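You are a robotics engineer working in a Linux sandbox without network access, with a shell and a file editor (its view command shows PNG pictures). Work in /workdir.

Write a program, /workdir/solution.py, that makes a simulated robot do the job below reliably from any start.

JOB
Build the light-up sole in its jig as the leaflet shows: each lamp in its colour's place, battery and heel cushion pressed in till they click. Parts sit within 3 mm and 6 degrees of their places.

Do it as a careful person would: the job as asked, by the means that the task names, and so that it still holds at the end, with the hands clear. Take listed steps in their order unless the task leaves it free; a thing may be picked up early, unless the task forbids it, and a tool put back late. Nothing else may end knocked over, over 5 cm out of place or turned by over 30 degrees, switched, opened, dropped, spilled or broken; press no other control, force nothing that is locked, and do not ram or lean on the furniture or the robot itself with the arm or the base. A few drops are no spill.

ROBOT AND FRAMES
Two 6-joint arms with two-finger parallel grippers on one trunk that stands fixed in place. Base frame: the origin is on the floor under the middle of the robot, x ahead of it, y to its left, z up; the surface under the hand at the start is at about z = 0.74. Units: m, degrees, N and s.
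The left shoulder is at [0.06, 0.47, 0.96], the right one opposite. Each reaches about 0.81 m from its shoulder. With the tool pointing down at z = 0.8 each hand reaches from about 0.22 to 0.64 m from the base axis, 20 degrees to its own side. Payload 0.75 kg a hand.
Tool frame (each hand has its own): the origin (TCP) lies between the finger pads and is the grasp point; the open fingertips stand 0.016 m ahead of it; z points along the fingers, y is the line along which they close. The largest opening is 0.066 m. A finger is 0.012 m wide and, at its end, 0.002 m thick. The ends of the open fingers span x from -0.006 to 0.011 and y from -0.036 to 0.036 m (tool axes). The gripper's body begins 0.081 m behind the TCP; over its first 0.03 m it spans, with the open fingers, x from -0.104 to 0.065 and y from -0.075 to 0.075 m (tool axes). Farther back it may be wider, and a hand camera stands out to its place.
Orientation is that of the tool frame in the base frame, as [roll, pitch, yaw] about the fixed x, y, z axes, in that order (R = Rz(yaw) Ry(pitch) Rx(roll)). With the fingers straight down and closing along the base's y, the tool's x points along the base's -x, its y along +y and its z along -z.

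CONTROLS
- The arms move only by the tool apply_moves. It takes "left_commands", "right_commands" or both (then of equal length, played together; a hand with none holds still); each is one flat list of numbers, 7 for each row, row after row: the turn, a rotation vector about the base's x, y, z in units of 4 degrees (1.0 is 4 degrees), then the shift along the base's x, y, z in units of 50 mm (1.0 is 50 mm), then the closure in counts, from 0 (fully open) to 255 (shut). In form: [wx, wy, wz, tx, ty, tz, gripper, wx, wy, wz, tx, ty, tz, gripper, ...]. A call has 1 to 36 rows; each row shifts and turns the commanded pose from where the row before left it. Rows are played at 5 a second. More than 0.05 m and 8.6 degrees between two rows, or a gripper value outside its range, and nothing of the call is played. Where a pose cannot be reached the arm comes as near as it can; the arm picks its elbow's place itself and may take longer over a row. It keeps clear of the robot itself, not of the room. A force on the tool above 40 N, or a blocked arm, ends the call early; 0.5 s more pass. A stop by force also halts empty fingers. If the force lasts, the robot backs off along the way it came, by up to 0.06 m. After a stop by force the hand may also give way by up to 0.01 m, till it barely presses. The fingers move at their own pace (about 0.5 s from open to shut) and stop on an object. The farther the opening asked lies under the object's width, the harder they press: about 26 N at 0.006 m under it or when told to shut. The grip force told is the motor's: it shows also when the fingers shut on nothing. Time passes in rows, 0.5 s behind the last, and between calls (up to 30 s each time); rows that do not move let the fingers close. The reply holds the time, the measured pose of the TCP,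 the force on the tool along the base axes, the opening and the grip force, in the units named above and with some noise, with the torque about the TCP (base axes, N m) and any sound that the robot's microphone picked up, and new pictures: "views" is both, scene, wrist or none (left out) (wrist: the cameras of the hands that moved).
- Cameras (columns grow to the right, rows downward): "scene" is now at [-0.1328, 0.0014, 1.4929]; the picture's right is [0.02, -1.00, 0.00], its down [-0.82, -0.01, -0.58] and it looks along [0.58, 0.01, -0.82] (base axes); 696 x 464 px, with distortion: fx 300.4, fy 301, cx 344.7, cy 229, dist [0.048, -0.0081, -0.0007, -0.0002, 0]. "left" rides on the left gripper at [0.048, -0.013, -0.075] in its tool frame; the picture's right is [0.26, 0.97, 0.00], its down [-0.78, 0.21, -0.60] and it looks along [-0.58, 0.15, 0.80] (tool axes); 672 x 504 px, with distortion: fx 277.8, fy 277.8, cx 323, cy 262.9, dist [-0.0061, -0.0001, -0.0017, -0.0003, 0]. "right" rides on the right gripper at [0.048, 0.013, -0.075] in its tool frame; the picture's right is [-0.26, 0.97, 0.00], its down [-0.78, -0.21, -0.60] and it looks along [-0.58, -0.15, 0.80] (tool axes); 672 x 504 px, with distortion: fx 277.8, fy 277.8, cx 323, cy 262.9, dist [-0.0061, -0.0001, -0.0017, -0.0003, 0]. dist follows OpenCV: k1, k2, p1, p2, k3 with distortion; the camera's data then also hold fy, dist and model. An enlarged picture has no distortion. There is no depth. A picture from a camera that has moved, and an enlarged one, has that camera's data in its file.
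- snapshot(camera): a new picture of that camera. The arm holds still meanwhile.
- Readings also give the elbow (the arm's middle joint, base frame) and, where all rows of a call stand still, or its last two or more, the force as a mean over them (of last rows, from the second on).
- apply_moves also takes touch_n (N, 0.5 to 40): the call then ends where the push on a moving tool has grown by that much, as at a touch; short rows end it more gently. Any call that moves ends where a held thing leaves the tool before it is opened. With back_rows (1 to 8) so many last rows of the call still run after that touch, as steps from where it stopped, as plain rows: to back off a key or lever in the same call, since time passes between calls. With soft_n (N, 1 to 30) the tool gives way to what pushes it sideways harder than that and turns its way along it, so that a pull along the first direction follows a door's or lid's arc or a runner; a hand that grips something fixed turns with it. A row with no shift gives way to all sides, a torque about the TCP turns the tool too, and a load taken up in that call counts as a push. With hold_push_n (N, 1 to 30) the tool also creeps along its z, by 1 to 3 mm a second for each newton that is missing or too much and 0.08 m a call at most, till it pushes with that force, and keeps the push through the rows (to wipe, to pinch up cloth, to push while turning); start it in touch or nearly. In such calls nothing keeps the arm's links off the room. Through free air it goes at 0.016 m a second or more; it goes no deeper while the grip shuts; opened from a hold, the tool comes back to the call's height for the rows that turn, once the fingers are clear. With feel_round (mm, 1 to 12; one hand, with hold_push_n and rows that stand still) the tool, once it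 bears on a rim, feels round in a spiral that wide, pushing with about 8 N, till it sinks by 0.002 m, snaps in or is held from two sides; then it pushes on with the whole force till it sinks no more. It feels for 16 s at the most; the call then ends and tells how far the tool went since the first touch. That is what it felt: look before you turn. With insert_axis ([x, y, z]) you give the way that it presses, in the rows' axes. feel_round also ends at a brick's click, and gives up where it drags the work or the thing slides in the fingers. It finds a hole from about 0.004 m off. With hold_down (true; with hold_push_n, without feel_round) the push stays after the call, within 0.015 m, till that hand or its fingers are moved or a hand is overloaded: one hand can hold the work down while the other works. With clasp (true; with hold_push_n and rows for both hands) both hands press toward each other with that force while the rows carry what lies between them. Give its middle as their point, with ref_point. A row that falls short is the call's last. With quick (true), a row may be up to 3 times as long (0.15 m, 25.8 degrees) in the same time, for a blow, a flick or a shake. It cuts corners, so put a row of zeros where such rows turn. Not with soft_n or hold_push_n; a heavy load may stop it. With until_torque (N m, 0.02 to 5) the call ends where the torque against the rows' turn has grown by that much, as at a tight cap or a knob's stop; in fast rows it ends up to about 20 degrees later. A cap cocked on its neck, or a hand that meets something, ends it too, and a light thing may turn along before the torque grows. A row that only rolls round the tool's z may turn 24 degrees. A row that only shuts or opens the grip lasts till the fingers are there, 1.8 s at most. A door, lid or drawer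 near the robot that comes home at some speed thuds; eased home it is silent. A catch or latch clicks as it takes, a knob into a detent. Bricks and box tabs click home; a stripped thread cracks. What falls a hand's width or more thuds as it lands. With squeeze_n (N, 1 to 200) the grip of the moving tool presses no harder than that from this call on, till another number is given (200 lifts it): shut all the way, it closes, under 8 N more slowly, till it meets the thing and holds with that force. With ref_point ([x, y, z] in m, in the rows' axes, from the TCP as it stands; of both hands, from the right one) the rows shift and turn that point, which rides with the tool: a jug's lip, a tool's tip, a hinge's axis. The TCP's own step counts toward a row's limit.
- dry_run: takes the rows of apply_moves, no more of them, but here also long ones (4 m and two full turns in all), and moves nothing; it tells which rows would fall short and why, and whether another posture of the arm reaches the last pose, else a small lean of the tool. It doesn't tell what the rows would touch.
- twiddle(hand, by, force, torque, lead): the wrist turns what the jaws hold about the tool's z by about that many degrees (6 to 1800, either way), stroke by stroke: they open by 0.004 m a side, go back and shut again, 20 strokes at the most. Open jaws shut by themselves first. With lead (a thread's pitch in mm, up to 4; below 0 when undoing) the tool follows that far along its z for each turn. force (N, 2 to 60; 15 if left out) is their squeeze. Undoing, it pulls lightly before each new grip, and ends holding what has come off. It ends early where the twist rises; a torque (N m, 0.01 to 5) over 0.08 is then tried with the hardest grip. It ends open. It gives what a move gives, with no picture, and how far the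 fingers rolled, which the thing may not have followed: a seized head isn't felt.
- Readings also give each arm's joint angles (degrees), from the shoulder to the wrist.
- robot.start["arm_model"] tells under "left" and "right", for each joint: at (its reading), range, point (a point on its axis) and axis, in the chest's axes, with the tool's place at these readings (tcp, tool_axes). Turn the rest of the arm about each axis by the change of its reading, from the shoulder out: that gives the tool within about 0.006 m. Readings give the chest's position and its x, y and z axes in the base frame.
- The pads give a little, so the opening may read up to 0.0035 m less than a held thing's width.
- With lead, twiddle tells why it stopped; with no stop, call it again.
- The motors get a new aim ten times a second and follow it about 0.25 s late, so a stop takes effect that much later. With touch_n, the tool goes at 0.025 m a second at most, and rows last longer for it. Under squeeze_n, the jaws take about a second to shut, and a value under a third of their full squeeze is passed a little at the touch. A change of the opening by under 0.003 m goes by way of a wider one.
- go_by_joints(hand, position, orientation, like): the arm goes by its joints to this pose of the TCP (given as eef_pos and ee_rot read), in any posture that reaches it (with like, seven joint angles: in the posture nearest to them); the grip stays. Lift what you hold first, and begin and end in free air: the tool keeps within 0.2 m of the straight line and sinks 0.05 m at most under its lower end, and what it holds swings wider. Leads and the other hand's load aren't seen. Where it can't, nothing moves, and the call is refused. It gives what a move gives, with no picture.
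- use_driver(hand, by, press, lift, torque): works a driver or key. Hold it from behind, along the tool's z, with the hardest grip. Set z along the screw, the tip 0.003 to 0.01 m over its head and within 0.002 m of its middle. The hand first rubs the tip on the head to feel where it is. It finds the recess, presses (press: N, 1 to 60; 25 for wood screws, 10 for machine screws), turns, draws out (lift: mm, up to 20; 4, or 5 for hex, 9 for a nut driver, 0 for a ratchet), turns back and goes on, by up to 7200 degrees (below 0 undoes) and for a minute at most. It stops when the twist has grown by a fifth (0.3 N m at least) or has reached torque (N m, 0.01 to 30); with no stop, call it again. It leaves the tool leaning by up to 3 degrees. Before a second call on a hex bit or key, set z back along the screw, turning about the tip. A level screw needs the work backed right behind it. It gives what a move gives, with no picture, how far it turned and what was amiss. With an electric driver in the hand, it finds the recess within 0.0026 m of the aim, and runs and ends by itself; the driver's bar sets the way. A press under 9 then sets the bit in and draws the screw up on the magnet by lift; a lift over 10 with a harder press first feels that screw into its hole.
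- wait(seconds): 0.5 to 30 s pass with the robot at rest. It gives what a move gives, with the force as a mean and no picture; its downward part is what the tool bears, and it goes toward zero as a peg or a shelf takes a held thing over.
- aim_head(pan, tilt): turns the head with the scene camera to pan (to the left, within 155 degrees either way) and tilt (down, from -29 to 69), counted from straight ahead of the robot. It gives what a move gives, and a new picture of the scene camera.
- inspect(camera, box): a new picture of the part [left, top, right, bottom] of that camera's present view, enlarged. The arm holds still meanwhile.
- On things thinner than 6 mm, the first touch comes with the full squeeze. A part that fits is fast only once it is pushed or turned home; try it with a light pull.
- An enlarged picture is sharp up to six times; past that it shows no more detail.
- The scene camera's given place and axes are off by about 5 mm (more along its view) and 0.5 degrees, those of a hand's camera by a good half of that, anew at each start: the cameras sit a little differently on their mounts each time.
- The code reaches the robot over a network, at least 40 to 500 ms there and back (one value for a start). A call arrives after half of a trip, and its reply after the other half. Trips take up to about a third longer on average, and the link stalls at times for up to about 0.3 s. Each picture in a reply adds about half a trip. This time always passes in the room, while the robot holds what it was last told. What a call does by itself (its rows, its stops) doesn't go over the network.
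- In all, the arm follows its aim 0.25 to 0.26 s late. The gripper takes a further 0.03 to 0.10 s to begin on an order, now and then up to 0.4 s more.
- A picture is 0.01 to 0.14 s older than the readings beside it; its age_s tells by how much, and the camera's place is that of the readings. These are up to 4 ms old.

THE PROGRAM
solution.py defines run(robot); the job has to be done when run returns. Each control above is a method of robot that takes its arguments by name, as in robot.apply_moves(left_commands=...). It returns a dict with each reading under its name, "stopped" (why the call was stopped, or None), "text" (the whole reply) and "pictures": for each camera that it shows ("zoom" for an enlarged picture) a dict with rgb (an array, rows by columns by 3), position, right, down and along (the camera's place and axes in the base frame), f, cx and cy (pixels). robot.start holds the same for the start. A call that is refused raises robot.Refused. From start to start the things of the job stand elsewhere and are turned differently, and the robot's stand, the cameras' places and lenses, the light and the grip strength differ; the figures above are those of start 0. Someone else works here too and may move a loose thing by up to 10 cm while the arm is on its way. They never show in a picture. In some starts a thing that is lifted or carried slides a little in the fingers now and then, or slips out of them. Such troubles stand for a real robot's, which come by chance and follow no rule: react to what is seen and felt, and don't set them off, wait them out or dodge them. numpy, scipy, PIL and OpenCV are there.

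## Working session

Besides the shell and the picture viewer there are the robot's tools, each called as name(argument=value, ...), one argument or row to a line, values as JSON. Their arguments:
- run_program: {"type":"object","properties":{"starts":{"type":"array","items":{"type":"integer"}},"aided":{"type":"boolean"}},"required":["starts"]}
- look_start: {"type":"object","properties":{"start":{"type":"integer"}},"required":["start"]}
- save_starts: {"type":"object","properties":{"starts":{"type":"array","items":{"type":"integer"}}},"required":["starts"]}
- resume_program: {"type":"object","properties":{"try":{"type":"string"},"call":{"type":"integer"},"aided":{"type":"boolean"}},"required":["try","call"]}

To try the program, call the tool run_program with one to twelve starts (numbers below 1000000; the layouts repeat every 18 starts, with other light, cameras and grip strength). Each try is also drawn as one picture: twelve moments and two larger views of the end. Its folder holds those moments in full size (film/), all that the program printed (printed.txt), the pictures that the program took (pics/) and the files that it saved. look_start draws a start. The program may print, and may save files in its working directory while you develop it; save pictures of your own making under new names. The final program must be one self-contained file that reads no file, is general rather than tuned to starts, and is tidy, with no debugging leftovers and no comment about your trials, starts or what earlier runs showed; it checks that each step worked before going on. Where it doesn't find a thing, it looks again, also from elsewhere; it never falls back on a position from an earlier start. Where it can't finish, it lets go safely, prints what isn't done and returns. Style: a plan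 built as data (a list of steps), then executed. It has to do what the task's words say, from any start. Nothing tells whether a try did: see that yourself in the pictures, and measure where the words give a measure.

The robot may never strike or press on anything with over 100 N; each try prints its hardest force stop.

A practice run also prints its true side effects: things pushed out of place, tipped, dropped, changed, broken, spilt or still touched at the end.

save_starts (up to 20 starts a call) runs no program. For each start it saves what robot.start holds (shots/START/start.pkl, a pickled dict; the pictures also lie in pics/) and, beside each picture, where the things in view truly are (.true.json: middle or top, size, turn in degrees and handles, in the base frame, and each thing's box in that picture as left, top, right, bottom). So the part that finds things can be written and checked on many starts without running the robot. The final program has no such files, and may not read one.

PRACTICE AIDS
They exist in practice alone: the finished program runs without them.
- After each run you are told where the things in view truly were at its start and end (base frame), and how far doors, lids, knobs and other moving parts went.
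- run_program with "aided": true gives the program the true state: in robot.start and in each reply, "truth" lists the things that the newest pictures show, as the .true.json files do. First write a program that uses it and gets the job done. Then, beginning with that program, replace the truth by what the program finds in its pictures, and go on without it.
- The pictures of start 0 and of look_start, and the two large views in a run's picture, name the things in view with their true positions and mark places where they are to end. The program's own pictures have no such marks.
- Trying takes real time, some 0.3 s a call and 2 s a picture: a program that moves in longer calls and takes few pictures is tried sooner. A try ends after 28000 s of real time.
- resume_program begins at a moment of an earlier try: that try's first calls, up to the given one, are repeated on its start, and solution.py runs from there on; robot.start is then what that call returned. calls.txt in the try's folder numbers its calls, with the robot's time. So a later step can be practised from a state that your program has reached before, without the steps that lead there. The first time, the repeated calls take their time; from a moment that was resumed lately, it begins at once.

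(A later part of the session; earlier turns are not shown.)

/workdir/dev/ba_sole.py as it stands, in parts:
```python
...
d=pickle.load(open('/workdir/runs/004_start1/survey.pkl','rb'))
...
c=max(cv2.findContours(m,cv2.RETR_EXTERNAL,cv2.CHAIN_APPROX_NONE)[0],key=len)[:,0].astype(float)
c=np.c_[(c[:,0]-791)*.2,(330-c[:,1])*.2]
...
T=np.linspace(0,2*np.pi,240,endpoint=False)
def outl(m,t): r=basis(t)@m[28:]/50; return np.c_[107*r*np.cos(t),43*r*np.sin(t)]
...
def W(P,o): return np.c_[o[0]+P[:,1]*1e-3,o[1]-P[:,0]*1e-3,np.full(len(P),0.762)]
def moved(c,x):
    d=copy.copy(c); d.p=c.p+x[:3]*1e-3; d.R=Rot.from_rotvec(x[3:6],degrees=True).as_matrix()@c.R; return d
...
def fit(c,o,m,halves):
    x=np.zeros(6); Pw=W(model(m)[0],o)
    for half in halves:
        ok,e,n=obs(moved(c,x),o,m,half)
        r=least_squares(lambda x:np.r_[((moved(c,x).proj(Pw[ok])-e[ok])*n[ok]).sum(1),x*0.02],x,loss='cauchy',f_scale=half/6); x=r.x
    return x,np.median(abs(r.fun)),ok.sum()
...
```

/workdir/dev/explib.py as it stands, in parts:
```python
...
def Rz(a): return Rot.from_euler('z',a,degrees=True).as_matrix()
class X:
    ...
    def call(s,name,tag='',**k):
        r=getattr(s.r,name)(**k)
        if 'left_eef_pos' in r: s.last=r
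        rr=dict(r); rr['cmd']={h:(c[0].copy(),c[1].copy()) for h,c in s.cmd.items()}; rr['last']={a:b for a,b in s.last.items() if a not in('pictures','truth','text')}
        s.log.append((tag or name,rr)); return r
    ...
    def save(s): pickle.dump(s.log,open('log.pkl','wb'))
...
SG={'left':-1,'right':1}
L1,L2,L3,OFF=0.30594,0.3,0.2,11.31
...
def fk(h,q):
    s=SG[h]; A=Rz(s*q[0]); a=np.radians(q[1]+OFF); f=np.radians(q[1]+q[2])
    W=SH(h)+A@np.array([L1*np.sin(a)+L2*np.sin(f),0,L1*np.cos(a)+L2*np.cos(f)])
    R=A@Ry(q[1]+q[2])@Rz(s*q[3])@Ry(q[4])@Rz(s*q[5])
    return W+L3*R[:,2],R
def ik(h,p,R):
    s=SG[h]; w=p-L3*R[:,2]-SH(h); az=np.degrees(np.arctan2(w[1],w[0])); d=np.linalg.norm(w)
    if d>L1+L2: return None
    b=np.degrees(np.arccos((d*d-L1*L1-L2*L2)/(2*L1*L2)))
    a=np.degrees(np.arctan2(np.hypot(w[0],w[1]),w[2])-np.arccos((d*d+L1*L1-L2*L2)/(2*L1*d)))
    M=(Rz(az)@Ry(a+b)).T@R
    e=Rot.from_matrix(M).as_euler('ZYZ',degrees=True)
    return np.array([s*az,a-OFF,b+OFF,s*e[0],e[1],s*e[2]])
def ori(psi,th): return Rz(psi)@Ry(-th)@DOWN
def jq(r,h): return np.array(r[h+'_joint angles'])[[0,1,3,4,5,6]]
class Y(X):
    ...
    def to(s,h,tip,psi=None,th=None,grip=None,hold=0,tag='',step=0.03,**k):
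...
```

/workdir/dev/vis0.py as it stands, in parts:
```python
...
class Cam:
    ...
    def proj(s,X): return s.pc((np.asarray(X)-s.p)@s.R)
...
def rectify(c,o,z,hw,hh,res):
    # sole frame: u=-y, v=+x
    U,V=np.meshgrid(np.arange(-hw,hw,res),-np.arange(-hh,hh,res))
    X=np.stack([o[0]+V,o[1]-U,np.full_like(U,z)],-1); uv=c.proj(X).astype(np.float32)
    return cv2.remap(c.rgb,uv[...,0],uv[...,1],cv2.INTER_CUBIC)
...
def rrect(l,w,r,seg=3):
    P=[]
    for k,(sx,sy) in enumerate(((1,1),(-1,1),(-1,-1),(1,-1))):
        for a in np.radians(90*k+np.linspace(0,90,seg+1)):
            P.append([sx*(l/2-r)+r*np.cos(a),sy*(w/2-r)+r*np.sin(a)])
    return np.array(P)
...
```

```bash
cd /workdir; cat > dev/cal_pnp.py <<'EOF'
import sys; sys.path.insert(0,'/workdir/dev')
from ba_sole import *
m=np.load('/workdir/dev/sole_m.npy')
def coarse2(c,o,m):
    tpl=np.zeros((100,230),np.uint8); f=lambda p:np.round(np.c_[p[:,0]+115,50-p[:,1]]).astype(np.int32)
    cv2.fillPoly(tpl,[f(outl(m,T))],255)
    for k in range(3): cv2.fillPoly(tpl,[f(rrect(*m[5*k+2:5*k+5])+m[5*k:5*k+2])],0)
    im=(rectify(c,o,0.762,0.175,0.11,0.001).min(2)>140).astype(np.float32); best=None
    for a in range(-8,9,2):
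      for sc in (0.9,1,1.1):
        M=cv2.getRotationMatrix2D((115,50),a,sc); t=cv2.warpAffine(tpl,M,(230,100)).astype(np.float32)/255
        s=cv2.matchTemplate(im,t,cv2.TM_CCOEFF_NORMED); y,x=np.unravel_index(s.argmax(),s.shape)
        if best is None or s.max()>best[0]: best=(s.max(),a,sc,x,y)
    _,a,sc,x,y=best
    P=outl(m,T)[::20]; Q=sc*P@Rot.from_euler('z',a,degrees=True).as_matrix()[:2,:2].T+[x-60,60-y]
    uv=c.proj(W(Q,o))
    return least_squares(lambda x:np.r_[(moved(c,x).proj(W(P,o))-uv).ravel(),x*[2,2,2,2,2,2]],np.zeros(6)).x
out={}
for run in ('008_start1','008_start21'):
    L=pickle.load(open(f'/workdir/runs/{run}/log.pkl','rb')); o=(0.555,0.03)
    for tag,r in L:
        if tag.startswith('cal'):
            h=tag[4:]; c=Cam(r['pictures']['zoom']); x0=coarse2(c,o,m); c0=moved(c,x0); x,e,n=fit(c0,o,m,(16,12,10,8,6,5,4,3,3)); d=moved(c0,x)
            if e<0.2 and n>300: out.setdefault((run,h),[]).append((r['last'],c.p,c.R,d.p,d.R,r['cmd'][h]))
            else: print('bad',run,h,round(e,2),n)
pickle.dump(out,open('/workdir/dev/cal.pkl','wb'))
np.set_printoptions(precision=1,suppress=True,linewidth=200)
for k,v in out.items():
    print(k,len(v)); h=k[1]
    for l,cp,cR,dp,dR,_ in v[::2]:
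        tcp=np.array(l[h+'_eef_pos']); R=Rot.from_euler('xyz',l[h+'_ee_rot'],degrees=True).as_matrix(); w=Rot.from_matrix(dR@cR.T).as_rotvec(degrees=True)
        if k[0]=='008_start1': print(np.array(l[h+'_joint angles'])[[0,1,3,4,5,6]],'w',w,'tool',R.T@w,'tcp',(dp+dR@cR.T@(tcp-cp)-tcp)*1e3)
EOF
time python3 dev/cal_pnp.py
```

```text
bad 008_start1 right 0.19 277
bad 008_start1 right 0.12 241
bad 008_start1 right 0.18 274
bad 008_start1 right 0.07 217
bad 008_start1 right 0.1 255
bad 008_start21 right 0.16 171
bad 008_start21 right 0.12 201
bad 008_start21 right 0.22 166
bad 008_start21 right 0.07 192
bad 008_start21 right 0.1 160
('008_start1', 'left') 22
[  52.3   53.3   55.1  -18.5   51.8 -138.8] w [-1.9  0.9  1.9] tool [-1.1 -0.2 -2.6] tcp [ 0.9 -6.2  3.4]
[  53.8   44.2   63.1  -22.3   65.4 -108.1] w [-1.8  0.4  2. ] tool [-0.8 -0.8 -2.4] tcp [ 1.6 -5.6  2. ]
[ 59.   49.5  53.4 -32.1  79.4 -87.8] w [-1.8  0.2  1.8] tool [-0.3 -1.1 -2.3] tcp [ 1.2 -4.4  1.6]
[ 34.1  58.2  39.3  20.6  85.5 -94.5] w [-0.8  0.5  1.8] tool [-0.7 -1.  -1.7] tcp [ 3.2 -3.2  1.9]
[ 38.3  57.4  35.7  13.3  85.1 -77.1] w [-0.9  0.5  1.8] tool [-0.3 -1.1 -1.8] tcp [ 2.3 -2.4  1.7]
[ 23.5  40.5  78.2  46.3  55.7 -91. ] w [-0.8  0.9  2. ] tool [-0.5 -0.9 -2.1] tcp [ 3.9 -1.1  1.4]
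[ 37.6  54.8  48.5  12.5  57.1 -30.8] w [-1.1  0.9  1.9] tool [ 0.5 -0.6 -2.3] tcp [ 0.2 -0.6  1.8]
[45.4 32.2 84.6  0.5 30.9 -0.6] w [-1.3  1.2  2.1] tool [ 0.4 -0.2 -2.7] tcp [ 0.2 -0.5  0.7]
[ 61.3  54.9  40.6 -32.8  92.2 101.8] w [-1.7  0.8  1.8] tool [-0.3  1.7 -2. ] tcp [-5.1 -4.3 -1. ]
[ 30.9  58.2  38.4  17.2  78.6 112.6] w [-1.4  1.   1.8] tool [-0.3  1.6 -1.9] tcp [-2.1 -5.9  3.6]
[ 42.6  37.3  76.    9.6  48.2 154.5] w [-1.7  1.   2. ] tool [-0.9  1.1 -2.4] tcp [ 0.1 -7.4  3.9]
('008_start1', 'right') 17
[ 36.   58.3  34.4   6.7  69.2 159.9] w [ 2.1  0.6 -0.6] tool [1.5 1.4 1.1] tcp [ 3.7 -7.9  2.1]
[ 65.5  60.8  43.2 -40.8  76.   90.7] w [ 1.5  1.8 -0.6] tool [-0.4  2.2  1. ] tcp [ 0.9 -3.3 -3.6]
[ 52.7  42.8  72.3 -31.4  45.1  59.2] w [ 1.9  1.3 -1.1] tool [-1.2  0.9  2. ] tcp [-0.9 -3.2 -0.7]
[ 56.3  29.   92.7 -40.3  39.2  70.2] w [ 1.7  1.4 -1.3] tool [-0.9  1.1  2.2] tcp [-1.4 -3.6 -1. ]
[ 28.8  61.9  32.8  30.5  66.2 -60.4] w [ 2.3  0.6 -0.9] tool [-0.3 -2.2  1.3] tcp [-0.7 -5.4  5.7]
[ 59.   56.7  42.2 -25.8  83.9 -89.6] w [ 1.6  1.8 -0.7] tool [ 0.3 -2.4  0.7] tcp [-3.9 -8.4 -2.5]
[ 64.   40.7  74.4 -36.   65.1 -87.1] w [ 1.3  1.9 -1.2] tool [ 0.1 -2.2  1.4] tcp [ -3.6 -10.4  -2.8]
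[  56.5   36.    81.5  -31.9   46.6 -115.6] w [ 1.5  1.6 -1.3] tool [ 0.9 -1.3  2. ] tcp [ -0.8 -10.8  -1.1]
[  49.9   56.4   46.1  -12.6   59.  -147.3] w [ 1.8  1.3 -0.8] tool [ 1.7 -0.6  1.6] tcp [ 1.  -9.5  0.1]
('008_start21', 'left') 22
('008_start21', 'right') 17
real	0m19.233s
user	0m19.214s
sys	0m0.220s
```

```bash
cd /workdir; cat >> dev/explib.py <<'EOF'
def jac(h,q):
    p,R=fk(h,q); J=np.zeros((6,6))
    for j in range(6):
        d=np.zeros(6); d[j]=1e-3; p2,R2=fk(h,q+d); J[:3,j]=(p2-p)/np.radians(1e-3); J[3:,j]=Rot.from_matrix(R2@R.T).as_rotvec()/np.radians(1e-3)
    return J
def rpose(l,h): return np.array(l[h+'_eef_pos']),Rot.from_euler('xyz',l[h+'_ee_rot'],degrees=True).as_matrix()
EOF
cat > /tmp/fit.py <<'EOF'
import sys; sys.path.insert(0,'/workdir/dev')
from explib import *
from scipy.optimize import least_squares
np.set_printoptions(precision=2,suppress=True,linewidth=200)
QC,QM,F=pickle.load(open('/tmp/fr.pkl','rb'))
tau=np.array([jac('left',q).T@f[3:] for q,f in zip(QM,F)]); E=QM-QC
for j in range(6):
    a=np.polyfit(E[:,j],tau[:,j],1); print('joint',j,'K Nm/rad',round(a[0]*57.3,1),'e0',round(-a[1]/a[0],2),'tau range',np.percentile(tau[:,j],[2,98]),'e range',np.percentile(E[:,j],[2,98]),'res',round(np.std(tau[:,j]-np.polyval(a,E[:,j])),3))
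D=pickle.load(open('/workdir/dev/cal.pkl','rb'))
def grav(h,q):
    # gravity torque shapes
    out=[]
    J=jac(h,q); p,R=fk(h,q)
    com=-0.11*R[:,2]-0.01*R[:,0]; f=np.array([0,0,-9.8*0.6]); t=J.T@np.r_[f,np.cross(com,f)]
    a=np.radians(q[1]+OFF); b=np.radians(q[1]+q[2])
    t[1]+=9.8*(0.8*0.2*np.sin(a)+0.9*(L1*np.sin(a)+0.17*np.sin(b))); t[2]+=9.8*0.9*0.17*np.sin(b)
    return t
for k,v in D.items():
    h=k[1]; qs=[ik(h,*rpose(l[0],h)) for l in v]
    print(k,'ik-vs-read',np.abs(np.array([q-jq(l[0],h) for q,l in zip(qs,v)])).max(0))
    G=np.array([grav(h,q) for q in qs]); TA=np.array([jac(h,q).T@np.r_[l[0][h+'_force'],l[0][h+'_torque']] for q,l in zip(qs,v)])
    def res(z,mode):
        out=[]
        for q,g,ta,(l,cp,cR,dp,dR,_) in zip(qs,G,TA,v):
            p,R=rpose(l,h); lp=R.T@(cp-p); lR=R.T@cR
            dq=z[:6].copy()
            if mode>=1: dq=dq+z[12:18]*g
            if mode>=2: dq=dq+z[18:24]*np.sign(g)
            p2,R2=fk(h,q+dq)
            if mode>=3: p2=p2+z[24:27]*1e-3; 
            c=p2+R2@(lp+z[6:9]*1e-3); C=R2@Rot.from_rotvec(z[9:12],degrees=True).as_matrix()@lR
            # compare at the jig centre
            o=np.array([0.555,0.03,0.762]); e=C@dR.T@(o-dp)+c-o
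            out.append(np.r_[e*1e3,Rot.from_matrix(C@dR.T).as_rotvec(degrees=True)*3])
        return np.r_[np.ravel(out),z*0.03]
    for mode in (0,1,3):
        r=least_squares(res,np.zeros(27),args=(mode,)); e=r.fun[:-27].reshape(-1,6)
        print(' mode',mode,'rms mm',e[:,:3].std(0),'deg',e[:,3:].std(0)/3,'dq',r.x[:6],'mount',r.x[6:12])
        if mode: print('       g',r.x[12:18],'sg',r.x[18:24],r.x[24:])
EOF
python3 /tmp/fit.py
```

```text
joint 0 K Nm/rad 85.3 e0 -0.22 tau range [-2.23  2.22] e range [-0.34  0.03] res 1.289
joint 1 K Nm/rad 8.4 e0 -2.05 tau range [-2.52  3.29] e range [-0.07  2.56] res 1.631
joint 2 K Nm/rad 458.6 e0 -1.08 tau range [-4.57  5.17] e range [-1.69 -0.39] res 1.512
joint 3 K Nm/rad -53.3 e0 1.39 tau range [-0.42  0.61] e range [1.08 1.6 ] res 0.28
joint 4 K Nm/rad -356.1 e0 1.99 tau range [-3.77  3.85] e range [1.7  2.45] res 2.088
joint 5 K Nm/rad -3.8 e0 -1.68 tau range [-0.05  0.07] e range [-2.37 -1.47] res 0.03
('008_start1', 'left') ik-vs-read [0.07 0.28 0.42 0.14 0.22 0.19]
 mode 0 rms mm [0.28 0.32 0.48] deg [0.08 0.12 0.05] dq [ 0.01  0.36 -0.78  1.13  0.04 -4.23] mount [ 1.12 -3.58 -1.44 -0.18  0.22 -5.96]
 mode 1 rms mm [0.29 0.31 0.41] deg [0.1  0.09 0.04] dq [ 0.01  0.6  -1.19  1.14  0.05 -4.43] mount [ 1.09 -3.73 -0.93 -0.17  0.2  -6.18]
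       g [ 0.   -0.04  0.15  0.33 -0.05 -2.83] sg [0. 0. 0. 0. 0. 0.] [0. 0. 0.]
 mode 3 rms mm [0.18 0.24 0.39] deg [0.07 0.06 0.04] dq [-0.2   0.14 -0.62  1.13  0.12 -5.67] mount [ 0.78 -4.73 -1.51 -0.17  0.2  -7.26]
       g [ 0.   -0.03  0.21  0.34 -0.25  1.03] sg [-0.    0.14 -0.62 -0.02  0.01 -0.02] [-1.11 -2.21 -1.74]
('008_start1', 'right') ik-vs-read [0.08 0.27 0.38 0.11 0.15 0.17]
 mode 0 rms mm [0.55 0.67 0.62] deg [0.08 0.05 0.09] dq [ -0.97  -0.64   0.99   2.24  -0.74 -75.21] mount [-52.06  37.7   -1.3   -0.04  -0.13  74.84]
 mode 1 rms mm [0.51 0.39 0.43] deg [0.09 0.13 0.14] dq [ -1.01  -1.02  -1.93   2.3   -0.87 -49.28] mount [-29.49  34.04   0.29  -0.07  -0.14  48.8 ]
       g [-0.   -0.01  1.1   0.59 -1.07 -7.43] sg [0. 0. 0. 0. 0. 0.] [0. 0. 0.]
 mode 3 rms mm [0.17 0.14 0.13] deg [0.03 0.03 0.05] dq [-0.61 -0.09 -0.24  2.29 -0.59 -1.21] mount [-0.78  4.65 -0.59 -0.12 -0.06  1.04]
       g [ 0.   -0.    0.19 -0.13 -0.09 -0.12] sg [ 0.   -0.09 -0.24  0.02 -0.01 -0.  ] [-0.58 -6.52 -0.93]
('008_start21', 'left') ik-vs-read [0.07 0.2  0.28 0.11 0.16 0.15]
 mode 0 rms mm [0.57 0.41 0.49] deg [0.06 0.1  0.04] dq [ 0.39  0.3  -0.5  -0.68 -0.03  5.82] mount [ 2.08  6.39 -0.37 -0.45 -0.18  5.3 ]
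 mode 1 rms mm [0.44 0.3  0.24] deg [0.07 0.13 0.05] dq [ 0.39  0.76  0.28 -0.7   0.04  5.67] mount [ 2.05  6.08 -1.   -0.46 -0.17  5.12]
       g [ -0.    -0.03  -0.32  -0.27   0.49 -10.78] sg [0. 0. 0. 0. 0. 0.] [0. 0. 0.]
 mode 3 rms mm [0.14 0.14 0.2 ] deg [0.05 0.08 0.03] dq [ 0.29  0.03 -0.1  -0.68 -0.04 -0.98] mount [ 0.92  0.14 -1.28 -0.51 -0.13 -1.42]
       g [-0.   -0.02  0.12 -0.07 -0.32 -1.75] sg [-0.    0.03 -0.1   0.03  0.03 -0.  ] [ 1.68 -3.02 -1.  ]
('008_start21', 'right') ik-vs-read [0.07 0.23 0.33 0.2  0.19 0.24]
 mode 0 rms mm [0.42 0.62 0.32] deg [0.11 0.2  0.05] dq [ -0.71   0.14  -0.35   0.4    1.54 -32.58] mount [-17.21  21.12   2.54   0.1   -0.22  33.05]
 mode 1 rms mm [0.38 0.45 0.25] deg [0.15 0.17 0.05] dq [ -0.69  -0.03   1.84   0.35   1.58 -30.4 ] mount [-15.95  20.09   2.     0.1   -0.21  30.92]
       g [ 0.    0.04 -0.75 -0.2   0.88  5.71] sg [0. 0. 0. 0. 0. 0.] [0. 0. 0.]
 mode 3 rms mm [0.22 0.13 0.14] deg [0.04 0.05 0.04] dq [-0.11  0.07  0.32  0.29  1.49  3.06] mount [-3.43 -2.63  1.1   0.07 -0.27 -2.  ]
       g [ 0.   -0.   -0.16  0.14  0.31  0.59] sg [ 0.    0.07  0.32  0.01 -0.01  0.01] [ 7.35 -2.76  1.66]
```

```bash
cd /workdir; cat > /tmp/fit2.py <<'EOF'
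import sys; sys.path.insert(0,'/workdir/dev')
import explib
from explib import *
from scipy.optimize import least_squares
np.set_printoptions(precision=2,suppress=True,linewidth=200)
rows=[]
for run in ('008_start1','008_start21','007_start15'):
    L=pickle.load(open(f'/workdir/runs/{run}/log.pkl','rb'))
    for t,r in L[1:]:
        if 'left_eef_pos' in r and t!='fr':
            for h in SG: rows.append((h,jq(r,h),*rpose(r,h)))
def f(z):
    out=[]
    for h,q,p,R in rows:
        s=SG[h]; A=Rz(s*q[0]); a=np.radians(q[1]+z[3]); f=np.radians(q[1]+q[2]+z[4])
        W=np.array([z[5],-z[6]*s,z[7]])+A@np.array([z[0]*np.sin(a)+z[1]*np.sin(f),0,z[0]*np.cos(a)+z[1]*np.cos(f)])
        out.append((W+z[2]*R[:,2]-p)*1e3)
    return np.ravel(out)
z0=np.array([L1,L2,L3,OFF,0,.06,.47,.96]); print(f(z0).std()); r=least_squares(f,z0); print(np.round(r.x,5).tolist(),r.fun.std())
for run in ('008_start1','008_start21'):
    L=pickle.load(open(f'/workdir/runs/{run}/log.pkl','rb'))
    print(run,L[0][1]['left_ee_rot'],L[0][1]['right_ee_rot'])
    prev=None;n=0
    for t,r in L[1:]:
        if t in('mv',):
            h='left'; qc=ik(h,*r['cmd'][h]); qm=jq(r['last'],h)
            if prev is not None and np.abs(qc-prev).max()>1e-6 and n<12: print(qm,np.sign(qc-prev).astype(int),qm-qc); n+=1
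            prev=qc
    E=np.array([ik('left',*rpose(r['last'],'left'))-ik('left',*r['cmd']['left']) for t,r in L if t=='fr']); print('band',np.percentile(E,3,axis=0),np.percentile(E,97,axis=0))
    print([round(r['t'],1) for t,r in L if t=='fr'][:5])
EOF
python3 /tmp/fit2.py
```

```text
0.4046400600668813
[0.30595, 0.29986, 0.19976, 11.23604, 0.00114, 0.06, 0.46998, 0.95994] 0.23325502574515872
008_start1 [179.3, -0.5, 179.9] [-179.4, -0.4, -179.9]
[  42.1   30.2   85.3  -19.2   46.8 -137. ] [-1 -1  1 -1 -1  1] [ 0.21  2.18 -1.82  0.5   2.76 -0.88]
[  53.8   44.2   63.1  -22.3   65.4 -108.1] [ 1  1 -1 -1  1  1] [-0.26  0.2  -1.03  0.68  1.94 -1.22]
[  49.3   55.7   35.1  -15.4   84.6 -111.1] [-1  1 -1  1  1 -1] [ 0.09  1.68 -3.54  0.06  3.23 -0.8 ]
[ 59.   49.5  53.4 -32.1  79.4 -87.8] [ 1 -1  1 -1 -1  1] [-0.41  2.64 -1.94  0.87  1.48 -1.56]
[ 58.   53.2  52.  -32.3  81.1 -78.4] [-1  1 -1  1  1  1] [-0.02  0.27 -0.83  0.58  1.72 -1.13]
[ 34.1  58.2  39.3  20.6  85.5 -94.5] [-1  1 -1  1  1 -1] [-0.03  0.99 -2.01 -0.24  2.64  0.7 ]
[ 35.2  52.1  44.8  20.5  84.  -84. ] [ 1 -1  1 -1 -1  1] [-0.28  3.41 -3.11  0.21  3.14  0.3 ]
[ 38.3  57.4  35.7  13.3  85.1 -77.1] [ 1  1 -1 -1  1  1] [-0.13  0.82 -1.6   0.21  2.04  0.34]
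[ 31.2  59.6  44.7  40.7  73.5 -91.2] [-1  1  1  1 -1 -1] [ 0.13  0.41 -1.89 -0.83  1.95  1.48]
[ 23.5  40.5  78.2  46.3  55.7 -91. ] [-1 -1  1  1 -1  1] [-0.12  2.41 -1.51 -0.71  2.02  0.64]
[ 16.9  51.3  49.8  34.7  67.6 -75. ] [-1  1 -1 -1  1  1] [-0.08  0.36 -0.71 -0.04  1.43  0.56]
[ 37.6  54.8  48.5  12.5  57.1 -30.8] [ 1  1 -1 -1 -1  1] [-0.4  -0.27  0.48  0.72  0.86 -0.59]
band [-0.34 -0.05 -1.65  1.09  1.71 -2.29] [ 0.03  2.51 -0.44  1.6   2.42 -1.47]
[144.8, 145.8, 146.7, 147.7, 148.7]
008_start21 [179.2, -0.5, 179.9] [-179.7, -0.4, -179.9]
[  42.    30.5   85.3  -18.9   46.4 -137.1] [-1 -1  1 -1 -1  1] [ 0.11  2.48 -1.82  0.8   2.36 -0.98]
[  53.7   43.6   63.9  -22.3   65.3 -108.3] [ 1  1 -1 -1  1  1] [-0.36 -0.4  -0.23  0.68  1.84 -1.42]
[  49.2   55.3   35.6  -15.4   84.5 -111.2] [-1  1 -1  1  1 -1] [-0.01  1.28 -3.04  0.06  3.13 -0.9 ]
[ 59.1  49.5  53.4 -32.2  79.8 -87.7] [ 1 -1  1 -1 -1  1] [-0.31  2.64 -1.94  0.77  1.88 -1.46]
[ 58.1  53.6  50.6 -32.3  81.8 -79.4] [-1  1 -1  1  1  1] [ 0.08  0.67 -2.23  0.58  2.42 -2.13]
[ 34.1  58.4  38.3  20.7  85.8 -94.3] [-1  1 -1  1  1 -1] [-0.03  1.19 -3.01 -0.14  2.94  0.9 ]
[ 35.1  52.1  44.8  20.5  83.8 -84. ] [ 1 -1  1 -1 -1  1] [-0.38  3.41 -3.11  0.21  2.94  0.3 ]
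[ 38.2  57.   36.   13.4  85.2 -77.3] [ 1  1 -1 -1  1  1] [-0.23  0.42 -1.3   0.31  2.14  0.14]
[ 31.1  59.7  44.6  40.8  73.7 -90.9] [-1  1  1  1 -1 -1] [ 0.03  0.51 -1.99 -0.73  2.15  1.78]
[ 23.5  40.3  78.5  46.   55.8 -90.7] [-1 -1  1  1 -1  1] [-0.12  2.21 -1.21 -1.01  2.12  0.94]
[ 17.2  51.8  48.3  34.3  68.5 -74.1] [-1  1 -1 -1  1  1] [ 0.22  0.86 -2.21 -0.44  2.33  1.46]
[ 37.7  55.4  47.2  12.2  57.7 -30.6] [ 1  1 -1 -1 -1  1] [-0.3   0.33 -0.82  0.42  1.46 -0.39]
band [-0.31 -0.06 -2.16  1.02  1.82 -2.06] [ 0.19  2.67 -0.7   1.57  2.55 -1.34]
[141.7, 142.6, 143.5, 144.4, 145.4]
```

```bash
cd /workdir; sed -i 's/^L1,L2,L3,OFF=.*/L1,L2,L3,OFF=0.30595,0.29986,0.19976,11.236/' dev/explib.py; cat >> dev/explib.py <<'EOF'
def fused(l,h):
    p,R=rpose(l,h); q0=jq(l,h); q=q0.copy()
    for _ in range(2):
        P,Q=fk(h,q); J=jac(h,q)*np.pi/180
        A=np.vstack([J[:3]/6e-5,J[3:]/np.radians(.03),np.eye(6)/.03]); b=np.r_[(p-P)/6e-5,Rot.from_matrix(R@Q.T).as_rotvec()/np.radians(.03),(q0-q)/.03]
        q=q+np.linalg.lstsq(A,b,rcond=None)[0]
    return q
class Z(Y):
    def jmove(s,h,qs,tag='',**k):
        p0,R0=s.cmd[h]; rows=[]
        for q in qs:
            p,R=fk(h,q); rows+=list(Rot.from_matrix(R@R0.T).as_rotvec(degrees=True)/4)+list((p-p0)/0.05)+[s.grip[h]]; p0,R0=p,R
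        s.cmd[h]=(p0,R0); r=s.call('apply_moves',tag=tag,**{h+'_commands':rows},**k)
        if r['stopped'] or 'out of reach' in r['text']: print('STOP',tag,r['stopped'],[l for l in r['text'].split('\n') if 'reach' in l])
        return r
    def gbj(s,h,tip,psi,th,tag='gbj'):
        R=ori(psi,th); p=np.array(tip)-0.016*R[:,2]; q=ik(h,p,R); s.cmd[h]=(p,R); s.ang[h]=(psi,th)
        s.call('go_by_joints',tag=tag,hand=h,position=list(p),orientation=list(Rot.from_matrix(R).as_euler('xyz',degrees=True)),like=list(np.insert(q,2,0))); return q
EOF
cat > dev/e5.py <<'EOF'
def run(robot):
    x=Z(robot); h='left'
    x.to('right',[0.25,-0.5,1.0])
    q0=x.gbj(h,[0.555,0.08,0.84],-180,-35)
    print(robot.dry_run(left_commands=[0,0,0,0,0,0.1,0,0,0,0,3,0,0,0])['text'])
    for j,amp in enumerate((0.8,3,2,1.5,1.5,1.5)):
        d=np.zeros(6); d[j]=amp
        x.jmove(h,[q0-d/2,q0-d,q0-d],tag='pre')
        for k in list(np.linspace(-1,1,9))[1:]: x.jmove(h,[q0+d*k],tag=f'j{j}')
        for i in range(3): x.call('wait',seconds=2,tag=f'j{j}')
        for k in list(np.linspace(1,-1,9))[1:]: x.jmove(h,[q0+d*k],tag=f'j{j}')
        for i in range(3): x.call('wait',seconds=2,tag=f'j{j}')
        x.jmove(h,[q0],tag='pre')
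    # press on the table with shut fingers
    x.grip[h]=255
    for tip,psi,th in (([0.56,0.17,0.78],-180,-30),([0.40,0.22,0.78],-90,0)):
        x.gbj(h,np.array(tip)+[0,0,.04],psi,th); x.to(h,tip,tag='press',hold=3)
        for z in np.arange(0.755,0.69,-0.005): x.to(h,tip[:2]+[z],tag='press')
        for z in np.arange(0.70,0.80,0.01): x.to(h,tip[:2]+[z],tag='press')
    x.to(h,[0.40,0.22,0.72],touch_n=5,tag='touch',step=0.004); print(x.log[-1][1]['text'])
    x.to(h,[0.40,0.22,0.72],tag='touch'); x.to(h,[0.40,0.22,0.78],tag='touch')
    x.save()
EOF
cat dev/explib.py dev/e5.py > solution.py
```

```text
(no output)
```

run_program(
  starts=[0],
)

```text
start 0: the program ran to its end; ended at 257 s after 204 calls; force stops 4, the hardest at 46 N; side effects: none; picture: runs/009_start0/film.png
truly, at the start (base frame, m): flasher module middle [0.403, 0.099, 0.745], turned 72.0 degrees; sole stiffener middle [0.588, 0.345, 0.747], turned 167.0 degrees; forefoot pad middle [0.655, 0.228, 0.747], turned -148.0 degrees; lamp capsule middle [0.352, -0.193, 0.747], turned 78.0 degrees; lamp capsule middle [0.499, 0.051, 0.747], turned 55.0 degrees; lamp capsule middle [0.535, -0.239, 0.747], turned 109.0 degrees; lamp capsule middle [0.408, -0.029, 0.747], turned 159.0 degrees; lamp capsule middle [0.459, -0.009, 0.747], turned -132.0 degrees; lamp capsule middle [0.444, -0.084, 0.747], turned -163.0 degrees; midsole middle [0.61, -0.269, 0.748], turned -93.0 degrees; flasher battery middle [0.526, 0.207, 0.745], turned -64.0 degrees; heel cushion middle [0.482, 0.104, 0.745], turned -2.0 degrees; outsole middle [0.605, 0.03, 0.755], turned -90.0 degrees
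truly, at the end (base frame, m): flasher module middle [0.403, 0.099, 0.745], turned 72.0 degrees; sole stiffener middle [0.588, 0.345, 0.747], turned 167.0 degrees; forefoot pad middle [0.655, 0.228, 0.747], turned -148.0 degrees; lamp capsule middle [0.352, -0.193, 0.747], turned 78.0 degrees; lamp capsule middle [0.499, 0.051, 0.747], turned 55.0 degrees; lamp capsule middle [0.535, -0.239, 0.747], turned 109.0 degrees; lamp capsule middle [0.408, -0.029, 0.747], turned 159.0 degrees; lamp capsule middle [0.459, -0.009, 0.747], turned -132.0 degrees; lamp capsule middle [0.444, -0.084, 0.747], turned -163.0 degrees; midsole middle [0.61, -0.269, 0.748], turned -93.0 degrees; flasher battery middle [0.526, 0.207, 0.745], turned -64.0 degrees; heel cushion middle [0.482, 0.104, 0.745], turned -2.0 degrees; outsole middle [0.605, 0.03, 0.755], turned -90.0 degrees; leaflet middle [0.808, 0.058, 0.873], turned -90.0 degrees
left hand would fall short: row 2 (row 2: joint 2 at its end (1 is at the shoulder); short by 0.063 m and 0.0 degrees; no clear posture reaches the last pose from here)
STOP press stopped in row 1 (left hand): the force on the tool passed its limit at 44 N (the readings are from after the stop); the commanded pose is now the measured one []
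STOP press stopped in row 1 (left hand): the force on the tool passed its limit at 40 N (the readings are from after the stop); the commanded pose is now the measured one []
STOP press stopped in row 1 (left hand): the force on the tool passed its limit at 46 N (the readings are from after the stop); the commanded pose is now the measured one []
STOP press stopped in row 1 (left hand): the force on the tool passed its limit at 43 N (the readings are from after the stop); the commanded pose is now the measured one []
STOP touch stopped in row 6 (left hand): the force on the tool changed by as much as was asked; the commanded pose now lies on the row's line, as far along as the tool got []
t: 255.2
left_eef_pos: [0.4065, 0.2192, 0.8432]
left_ee_rot: [178.9, 0.3, 89.9]
left_force: [1.8, -1.5, -1.0]
left_torque: [-0.15, -0.27, 0.02]
left_opening: 0.0001
left_grasp_force: 20.6
left_joint angles: [36.1, 23.8, 0.0, 100.2, -0.5, 55.1, -53.8]
left_elbow: [0.204, 0.3676, 1.2123]
right_eef_pos: [0.2486, -0.5004, 1.0184]
right_ee_rot: [179.8, 0.0, 179.9]
right_force: [-0.4, 0.5, 0.3]
right_torque: [-0.01, 0.0, -0.01]
right_opening: 0.0659
right_grasp_force: 0.0
right_joint angles: [-9.4, -31.8, 0.0, 127.2, 0.2, 84.7, -9.4]
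right_elbow: [-0.0447, -0.45, 1.2433]
left joints allow a turn about the tool's z of: [120.0, -230.0]
chest position: [0.0, -0.0, 0.9599]
chest axes: [[1.0, 0.0, 0.0], [0.0, 1.0, 0.0], [0.0, 0.0, 1.0]]
head pan, tilt: [1.0, 54.9]
stops so far: 4, the hardest at 46 N
stopped in row 6 (left hand): the force on the tool changed by as much as was asked; the commanded pose now lies on the row's line, as far along as the tool got
```

```bash
cd /workdir; cat > /tmp/fr.py <<'EOF'
import sys,glob; sys.path.insert(0,'/workdir/dev')
from explib import *
L=pickle.load(open(sorted(glob.glob('/workdir/runs/009*/log.pkl'))[-1],'rb')); h='left'
np.set_printoptions(precision=2,suppress=True,linewidth=220)
for j in range(6):
    S=[r for t,r in L if t==f'j{j}']; qc=np.array([ik(h,*r['cmd'][h]) for r in S]); qm=np.array([fused(r['last'],h) for r in S])
    print(j,'e',(qm-qc)[:,j]); print('  spread others',np.ptp(qm,axis=0))
for t,r in L:
    if t in('press','touch','gbj'):
        l=r['last']; p,R=rpose(l,h); c,C=r['cmd'][h]
        print(t,'cmd z',round((c+.016*C[:,2])[2]*1e3),'tip',np.round((p+.016*R[:,2])*1e3,1),'e',fused(l,h)-ik(h,c,C),l['left_force'])
EOF
python3 /tmp/fr.py
```

```text
0 e [-0.02 -0.16 -0.11 -0.15 -0.1  -0.19 -0.11 -0.08 -0.05 -0.02 -0.    0.2   0.26  0.14  0.17  0.18  0.09  0.08  0.19  0.17  0.15  0.16]
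  spread others [1.44 0.45 0.18 0.41 0.54 0.56]
1 e [2.19 1.42 0.69 0.12 0.43 0.37 0.16 0.07 0.16 0.2  0.29 1.04 1.78 2.51 3.15 2.89 2.98 3.01 2.78 2.7  2.6  2.52]
  spread others [0.18 3.77 0.68 0.6  0.68 0.77]
2 e [ 0.32  0.3  -0.18 -0.21 -0.21 -0.26  0.03 -0.27 -0.15 -0.15 -0.08  0.44  0.29  0.72  0.79  0.73  0.74  0.65  0.85  0.78  0.65  0.56]
  spread others [0.05 0.52 3.38 0.31 0.43 0.34]
3 e [ 0.21 -0.08  0.1  -0.22  0.02 -0.37 -0.05 -0.27  0.18  0.18  0.17  0.53  0.25  0.1   0.37  0.06  0.38  0.09  0.47  0.41  0.39  0.43]
  spread others [0.04 0.18 0.21 2.79 0.41 0.53]
4 e [-0.21 -0.12 -0.26  0.23 -0.1  -0.09 -0.13 -0.17 -0.17 -0.18 -0.15  0.22  0.31  0.4   0.15  0.53  0.02  0.42  0.4   0.37  0.37  0.36]
  spread others [0.03 0.18 0.58 0.5  2.68 0.6 ]
5 e [-0.36 -0.24 -0.11 -0.51 -0.57 -0.51 -0.51  0.29  0.2   0.21  0.22  0.1   0.37  0.12  0.03  0.18 -0.03  0.32  0.6   0.61  0.59  0.58]
  spread others [0.08 0.06 0.33 0.66 0.34 3.27]
gbj cmd z 840 tip [553.   79.8 835.4] e [ 0.14  0.4  -0.03  0.18  0.19  0.4 ] [3.5, -2.9, 3.9]
gbj cmd z 820 tip [554.1 173.1 792.5] e [ 0.13  2.91 -0.37  0.09  0.32 -0.11] [12.4, -11.0, -4.3]
press cmd z 780 tip [558.3 169.9 776.2] e [ 0.1   0.35  0.05  0.   -0.    0.08] [0.9, -1.9, 4.3]
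press cmd z 755 tip [557.6 170.5 751.2] e [ 0.1   0.28  0.13  0.15  0.11 -0.01] [-1.7, 1.6, 3.2]
press cmd z 750 tip [557.8 170.7 748. ] e [ 0.09  0.07  0.18  0.16  0.23 -0.08] [-5.6, 1.4, 8.3]
press cmd z 745 tip [558.1 170.7 747.8] e [ 0.14 -0.51  0.3   0.24  0.6  -0.07] [-12.6, 6.4, 16.1]
press cmd z 740 tip [558.3 170.6 747.7] e [ 0.21 -1.08  0.41  0.19  1.02  0.05] [-16.4, 8.0, 22.4]
press cmd z 735 tip [560.4 168.6 748.1] e [ 0.24 -1.63  0.56 -0.23  0.6   1.44] [-6.5, 2.8, 15.9]
press cmd z 730 tip [559.9 169.1 748.2] e [ 0.29 -2.29  0.67  0.23  1.32  0.14] [-3.3, 2.6, 3.4]
press cmd z 725 tip [560.6 169.4 748.4] e [ 0.3  -2.9   0.83  0.22  1.63  0.11] [-5.2, 2.4, 7.7]
press cmd z 720 tip [560.9 169.1 748.2] e [ 0.37 -3.48  0.98  0.28  2.    0.04] [-15.1, 9.8, 14.6]
press cmd z 715 tip [561.2 168.7 748.1] e [ 0.42 -4.1   1.17  0.41  2.27 -0.17] [-18.5, 11.7, 21.0]
press cmd z 710 tip [562.4 168.  748.3] e [ 0.48 -4.65  1.28  0.19  2.45  0.06] [-25.2, 14.4, 25.8]
press cmd z 705 tip [562.6 167.  748. ] e [ 0.54 -5.23  1.41  0.58  2.68 -0.32] [-5.1, 3.1, 4.4]
press cmd z 700 tip [564.5 165.7 749.4] e [ 0.53 -5.94  1.64  0.41  2.53 -0.06] [-3.5, 2.8, 2.2]
press cmd z 695 tip [564.6 166.3 748.3] e [ 0.52 -6.5   1.89  0.66  2.84 -0.44] [-10.1, 6.0, 8.8]
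press cmd z 690 tip [565.4 165.9 748.3] e [ 0.55 -7.12  2.11  0.68  3.03 -0.46] [-15.1, 9.6, 15.3]
press cmd z 700 tip [565.5 165.7 748.4] e [ 0.51 -5.72  1.5  -0.07  2.41  0.07] [-1.3, 2.4, 4.2]
press cmd z 710 tip [563.7 166.6 748.4] e [ 0.52 -4.47  0.97  0.02  2.34  0.08] [5.0, -3.4, -2.6]
press cmd z 720 tip [560.6 168.5 748.3] e [ 0.55 -3.32  0.54  0.45  2.71 -0.1 ] [6.0, -4.5, -7.4]
press cmd z 730 tip [560.7 168.4 758.2] e [ 0.56 -3.18  0.24  0.5   2.92 -0.27] [10.1, -7.1, -8.1]
press cmd z 740 tip [560.8 168.3 768.3] e [ 0.56 -3.08  0.01  0.49  3.03 -0.34] [8.6, -5.7, -8.3]
press cmd z 750 tip [560.4 168.9 776.6] e [ 0.54 -2.84 -0.13  0.44  3.12 -0.26] [7.9, -5.4, -6.5]
press cmd z 760 tip [559.2 169.9 783.6] e [ 0.55 -2.5  -0.27  0.47  3.34 -0.34] [-0.1, 0.3, -7.1]
press cmd z 770 tip [559.4 169.6 794.1] e [ 0.56 -2.49 -0.37  0.32  3.29 -0.17] [2.6, -2.6, -6.3]
press cmd z 780 tip [558.5 170.5 802.4] e [ 0.54 -2.34 -0.36  0.27  3.39 -0.16] [-0.6, 2.1, -6.8]
press cmd z 790 tip [558.8 170.  813.5] e [ 0.57 -2.31 -0.64  0.26  3.57 -0.14] [-1.3, 1.2, -6.9]
press cmd z 800 tip [559.3 169.5 823.3] e [ 0.57 -2.07 -1.05  0.32  3.72 -0.39] [-0.9, 0.6, -7.1]
gbj cmd z 820 tip [396.8 222.1 803.4] e [ 0.09  2.36 -0.18 -0.16 -0.27 -0.42] [10.1, -7.5, -6.2]
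press cmd z 780 tip [400.5 219.6 778.1] e [ 0.05  0.48 -0.44 -0.13  0.26 -0.39] [1.3, -2.0, 3.8]
press cmd z 755 tip [401.2 220.1 754.8] e [-0.05  0.26 -0.47 -0.15  0.44 -0.38] [2.5, -2.4, 3.3]
press cmd z 750 tip [400.5 220.8 750.2] e [-0.06  0.07 -0.2  -0.16  0.35 -0.39] [1.7, -2.8, 4.3]
press cmd z 745 tip [400.3 221.  745.2] e [-0.07  0.04 -0.14 -0.17  0.32 -0.39] [2.2, -2.6, 4.3]
press cmd z 740 tip [399.8 221.4 740. ] e [-0.09  0.06 -0.14 -0.14  0.49 -0.41] [0.4, 1.1, 8.3]
press cmd z 735 tip [400.  221.4 739.8] e [-0.11 -0.61 -0.1  -0.14  1.03 -0.31] [2.2, 0.5, 20.4]
press cmd z 730 tip [400.2 221.4 739.8] e [-0.11 -1.34  0.   -0.17  1.58 -0.31] [-7.2, 4.6, 29.6]
press cmd z 725 tip [402.3 221.4 740.3] e [-0.15 -2.06 -0.03 -0.54  1.97 -0.19] [1.6, -0.1, -1.4]
press cmd z 720 tip [403.  220.8 740.1] e [-0.14 -2.75  0.05 -0.55  2.31 -0.13] [0.8, -0.1, 3.3]
press cmd z 715 tip [403.4 220.7 739.8] e [-0.13 -3.42  0.13 -0.65  2.81  0.01] [-4.3, 5.1, 15.1]
press cmd z 710 tip [403.9 220.6 740. ] e [-0.14 -4.17  0.21 -0.7   3.35  0.07] [-7.8, 8.7, 22.6]
press cmd z 705 tip [404.1 220.6 739.9] e [-0.16 -4.88  0.33 -0.68  3.9   0.11] [-12.6, 10.4, 32.6]
press cmd z 700 tip [403.5 220.5 739.9] e [-0.1  -5.62  0.47 -0.69  4.63  0.29] [-1.7, 0.2, 4.1]
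press cmd z 695 tip [403.7 220.5 740. ] e [-0.09 -6.39  0.62 -0.79  5.19  0.38] [-3.9, 1.8, 8.8]
press cmd z 690 tip [402.9 220.5 739.8] e [-0.07 -7.21  1.   -0.61  5.57  0.37] [-4.4, 2.5, 22.6]
press cmd z 700 tip [402.7 220.5 739.9] e [-0.07 -5.73  0.7  -0.58  4.42  0.37] [1.0, -3.2, 5.5]
press cmd z 710 tip [400.6 222.6 740.1] e [-0.16 -4.31  0.48 -0.48  3.98  0.08] [2.9, -2.5, -6.8]
press cmd z 720 tip [400.  223.6 749.1] e [-0.24 -4.07  0.25 -0.46  4.31 -0.02] [3.3, -1.9, -7.6]
press cmd z 730 tip [399.  224.6 757.2] e [-0.24 -3.75  0.13 -0.49  4.46 -0.01] [-2.0, 1.3, -7.5]
press cmd z 740 tip [399.3 224.7 767.1] e [-0.27 -3.61 -0.13 -0.5   4.61 -0.03] [-2.0, 0.3, -6.6]
press cmd z 750 tip [399.5 224.3 777.5] e [-0.25 -3.51 -0.43 -0.47  4.83 -0.08] [-1.9, 1.0, -7.7]
press cmd z 760 tip [400.  224.1 788. ] e [-0.26 -3.4  -0.75 -0.47  5.04 -0.09] [-2.1, 0.8, -6.8]
press cmd z 770 tip [400.3 224.  797.7] e [-0.26 -3.25 -0.94 -0.5   5.01 -0.09] [-1.4, 1.1, -7.4]
press cmd z 780 tip [400.4 223.5 807.5] e [-0.23 -3.02 -1.28 -0.46  5.2  -0.09] [-1.2, 0.5, -7.3]
press cmd z 790 tip [401.8 222.8 817.4] e [-0.25 -2.72 -1.77 -0.49  5.3  -0.1 ] [-1.1, 1.5, -7.9]
press cmd z 800 tip [401.3 223.  827.3] e [-0.23 -2.65 -1.82 -0.48  5.31 -0.09] [-0.8, 0.3, -7.1]
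touch cmd z 720 tip [406.8 219.1 827.2] e [ -0.24 -13.09  -2.57  -0.48  14.67  -0.1 ] [1.8, -1.5, -1.0]
touch cmd z 720 tip [406.6 219.2 827.1] e [ -0.25 -13.1   -2.53  -0.46  14.69  -0.11] [3.8, -1.8, -0.5]
touch cmd z 780 tip [402.6 221.3 875.8] e [-0.14 -9.31 -6.12 -0.46 16.2  -0.08] [-0.5, 0.1, -6.9]
```

```bash
cd /workdir; cat > dev/e6.py <<'EOF'
def run(robot):
    x=Z(robot); h='left'; rng=np.random.default_rng(0)
    x.to('right',[0.25,-0.5,1.0])
    q0=x.gbj(h,[0.555,0.08,0.85],-180,-35)
    C=np.array([0.01,1.52,0.26,0.1,0.1,0.05]); Hf=np.array([0.15,1.4,0.48,0.25,0.25,0.35]); EX=np.array([.2,.4,.4,.4,.4,.5])
    q=fused(x.last,h); x.jmove(h,[q-C]*2); out=[]
    for dur in (1,3):
        for it in range(100):
            q=fused(x.last,h); m=np.zeros(6); m[[[0,2],[1,5],[3],[4]][it%4]]=1
            sg=np.where(rng.random(6)<0.5+0.3*np.sign(q0-q),1,-1); A=m*sg*(Hf+EX*rng.uniform(-.3,1.3,6)*(1.5 if dur==1 else 1))
            x.jmove(h,[q-C+A]*dur+[q-C]); out.append((dur,A,fused(x.last,h)-q))
    pickle.dump(out,open('pulse.pkl','wb'))
EOF
cat dev/explib.py dev/e6.py > solution.py
```

```text
(no output)
```

run_program(
  starts=[0],
)

```text
start 0: the program ran to its end; ended at 266 s after 203 calls; force stops 0; side effects: none; picture: runs/010_start0/film.png
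truly, at the start (base frame, m): flasher module middle [0.403, 0.099, 0.745], turned 72.0 degrees; sole stiffener middle [0.588, 0.345, 0.747], turned 167.0 degrees; forefoot pad middle [0.655, 0.228, 0.747], turned -148.0 degrees; lamp capsule middle [0.352, -0.193, 0.747], turned 78.0 degrees; lamp capsule middle [0.499, 0.051, 0.747], turned 55.0 degrees; lamp capsule middle [0.535, -0.239, 0.747], turned 109.0 degrees; lamp capsule middle [0.408, -0.029, 0.747], turned 159.0 degrees; lamp capsule middle [0.459, -0.009, 0.747], turned -132.0 degrees; lamp capsule middle [0.444, -0.084, 0.747], turned -163.0 degrees; midsole middle [0.61, -0.269, 0.748], turned -93.0 degrees; flasher battery middle [0.526, 0.207, 0.745], turned -64.0 degrees; heel cushion middle [0.482, 0.104, 0.745], turned -2.0 degrees; outsole middle [0.605, 0.03, 0.755], turned -90.0 degrees
truly, at the end (base frame, m): flasher module middle [0.403, 0.099, 0.745], turned 72.0 degrees; forefoot pad middle [0.655, 0.228, 0.747], turned -148.0 degrees; lamp capsule middle [0.352, -0.193, 0.747], turned 78.0 degrees; lamp capsule middle [0.499, 0.051, 0.747], turned 55.0 degrees; lamp capsule middle [0.535, -0.239, 0.747], turned 109.0 degrees; lamp capsule middle [0.408, -0.029, 0.747], turned 159.0 degrees; lamp capsule middle [0.459, -0.009, 0.747], turned -132.0 degrees; lamp capsule middle [0.444, -0.084, 0.747], turned -163.0 degrees; midsole middle [0.61, -0.269, 0.748], turned -93.0 degrees; flasher battery middle [0.526, 0.207, 0.745], turned -64.0 degrees; heel cushion middle [0.482, 0.104, 0.745], turned -2.0 degrees; outsole middle [0.605, 0.03, 0.755], turned -90.0 degrees; leaflet middle [0.808, 0.058, 0.873], turned -90.0 degrees
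```

```bash
cd /workdir; cat > /tmp/pl.py <<'EOF'
import pickle,glob,numpy as np,cv2
out=pickle.load(open(sorted(glob.glob('/workdir/runs/*/pulse.pkl'))[-1],'rb'))
im=np.full((700,1200,3),255,np.uint8)
for j in range(6):
    x0,y0=(j%3)*400+30,(j//3)*350+300
    am=max(abs(A[j]) for d,A,dq in out)
    cv2.line(im,(x0,y0),(x0+350,y0),(0,0,0)); cv2.line(im,(x0,y0),(x0,y0-280),(0,0,0)); sc=[600,300,300,250,250,200][j]
    for k in range(1,15):
        if k*.1*sc<280: cv2.line(im,(x0,int(y0-k*.1*sc)),(x0+350,int(y0-k*.1*sc)),(220,220,220))
    cv2.putText(im,f'j{j} Amax {am:.2f} grid .1deg',(x0+5,y0-265),0,.5,(0,0,0))
    for d,A,dq in out:
        if A[j]: cv2.circle(im,(int(x0+abs(A[j])/am*350),int(y0-dq[j]*np.sign(A[j])*sc)),4,(0,0,255) if d==1 else (255,0,0),-1 if A[j]>0 else 1)
    print(j,'unpulsed std',np.round([np.std([dq[j] for k,(d,A,dq) in enumerate(out) if k%4==g]) for g in range(4)],3))
cv2.imwrite('/tmp/a.png',im)
EOF
python3 /tmp/pl.py
```

```text
0 unpulsed std [0.105 0.018 0.011 0.021]
1 unpulsed std [0.019 0.264 0.018 0.02 ]
2 unpulsed std [0.22  0.141 0.074 0.119]
3 unpulsed std [0.191 0.215 0.293 0.213]
4 unpulsed std [0.131 0.148 0.099 0.186]
5 unpulsed std [0.233 0.31  0.271 0.207]
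```

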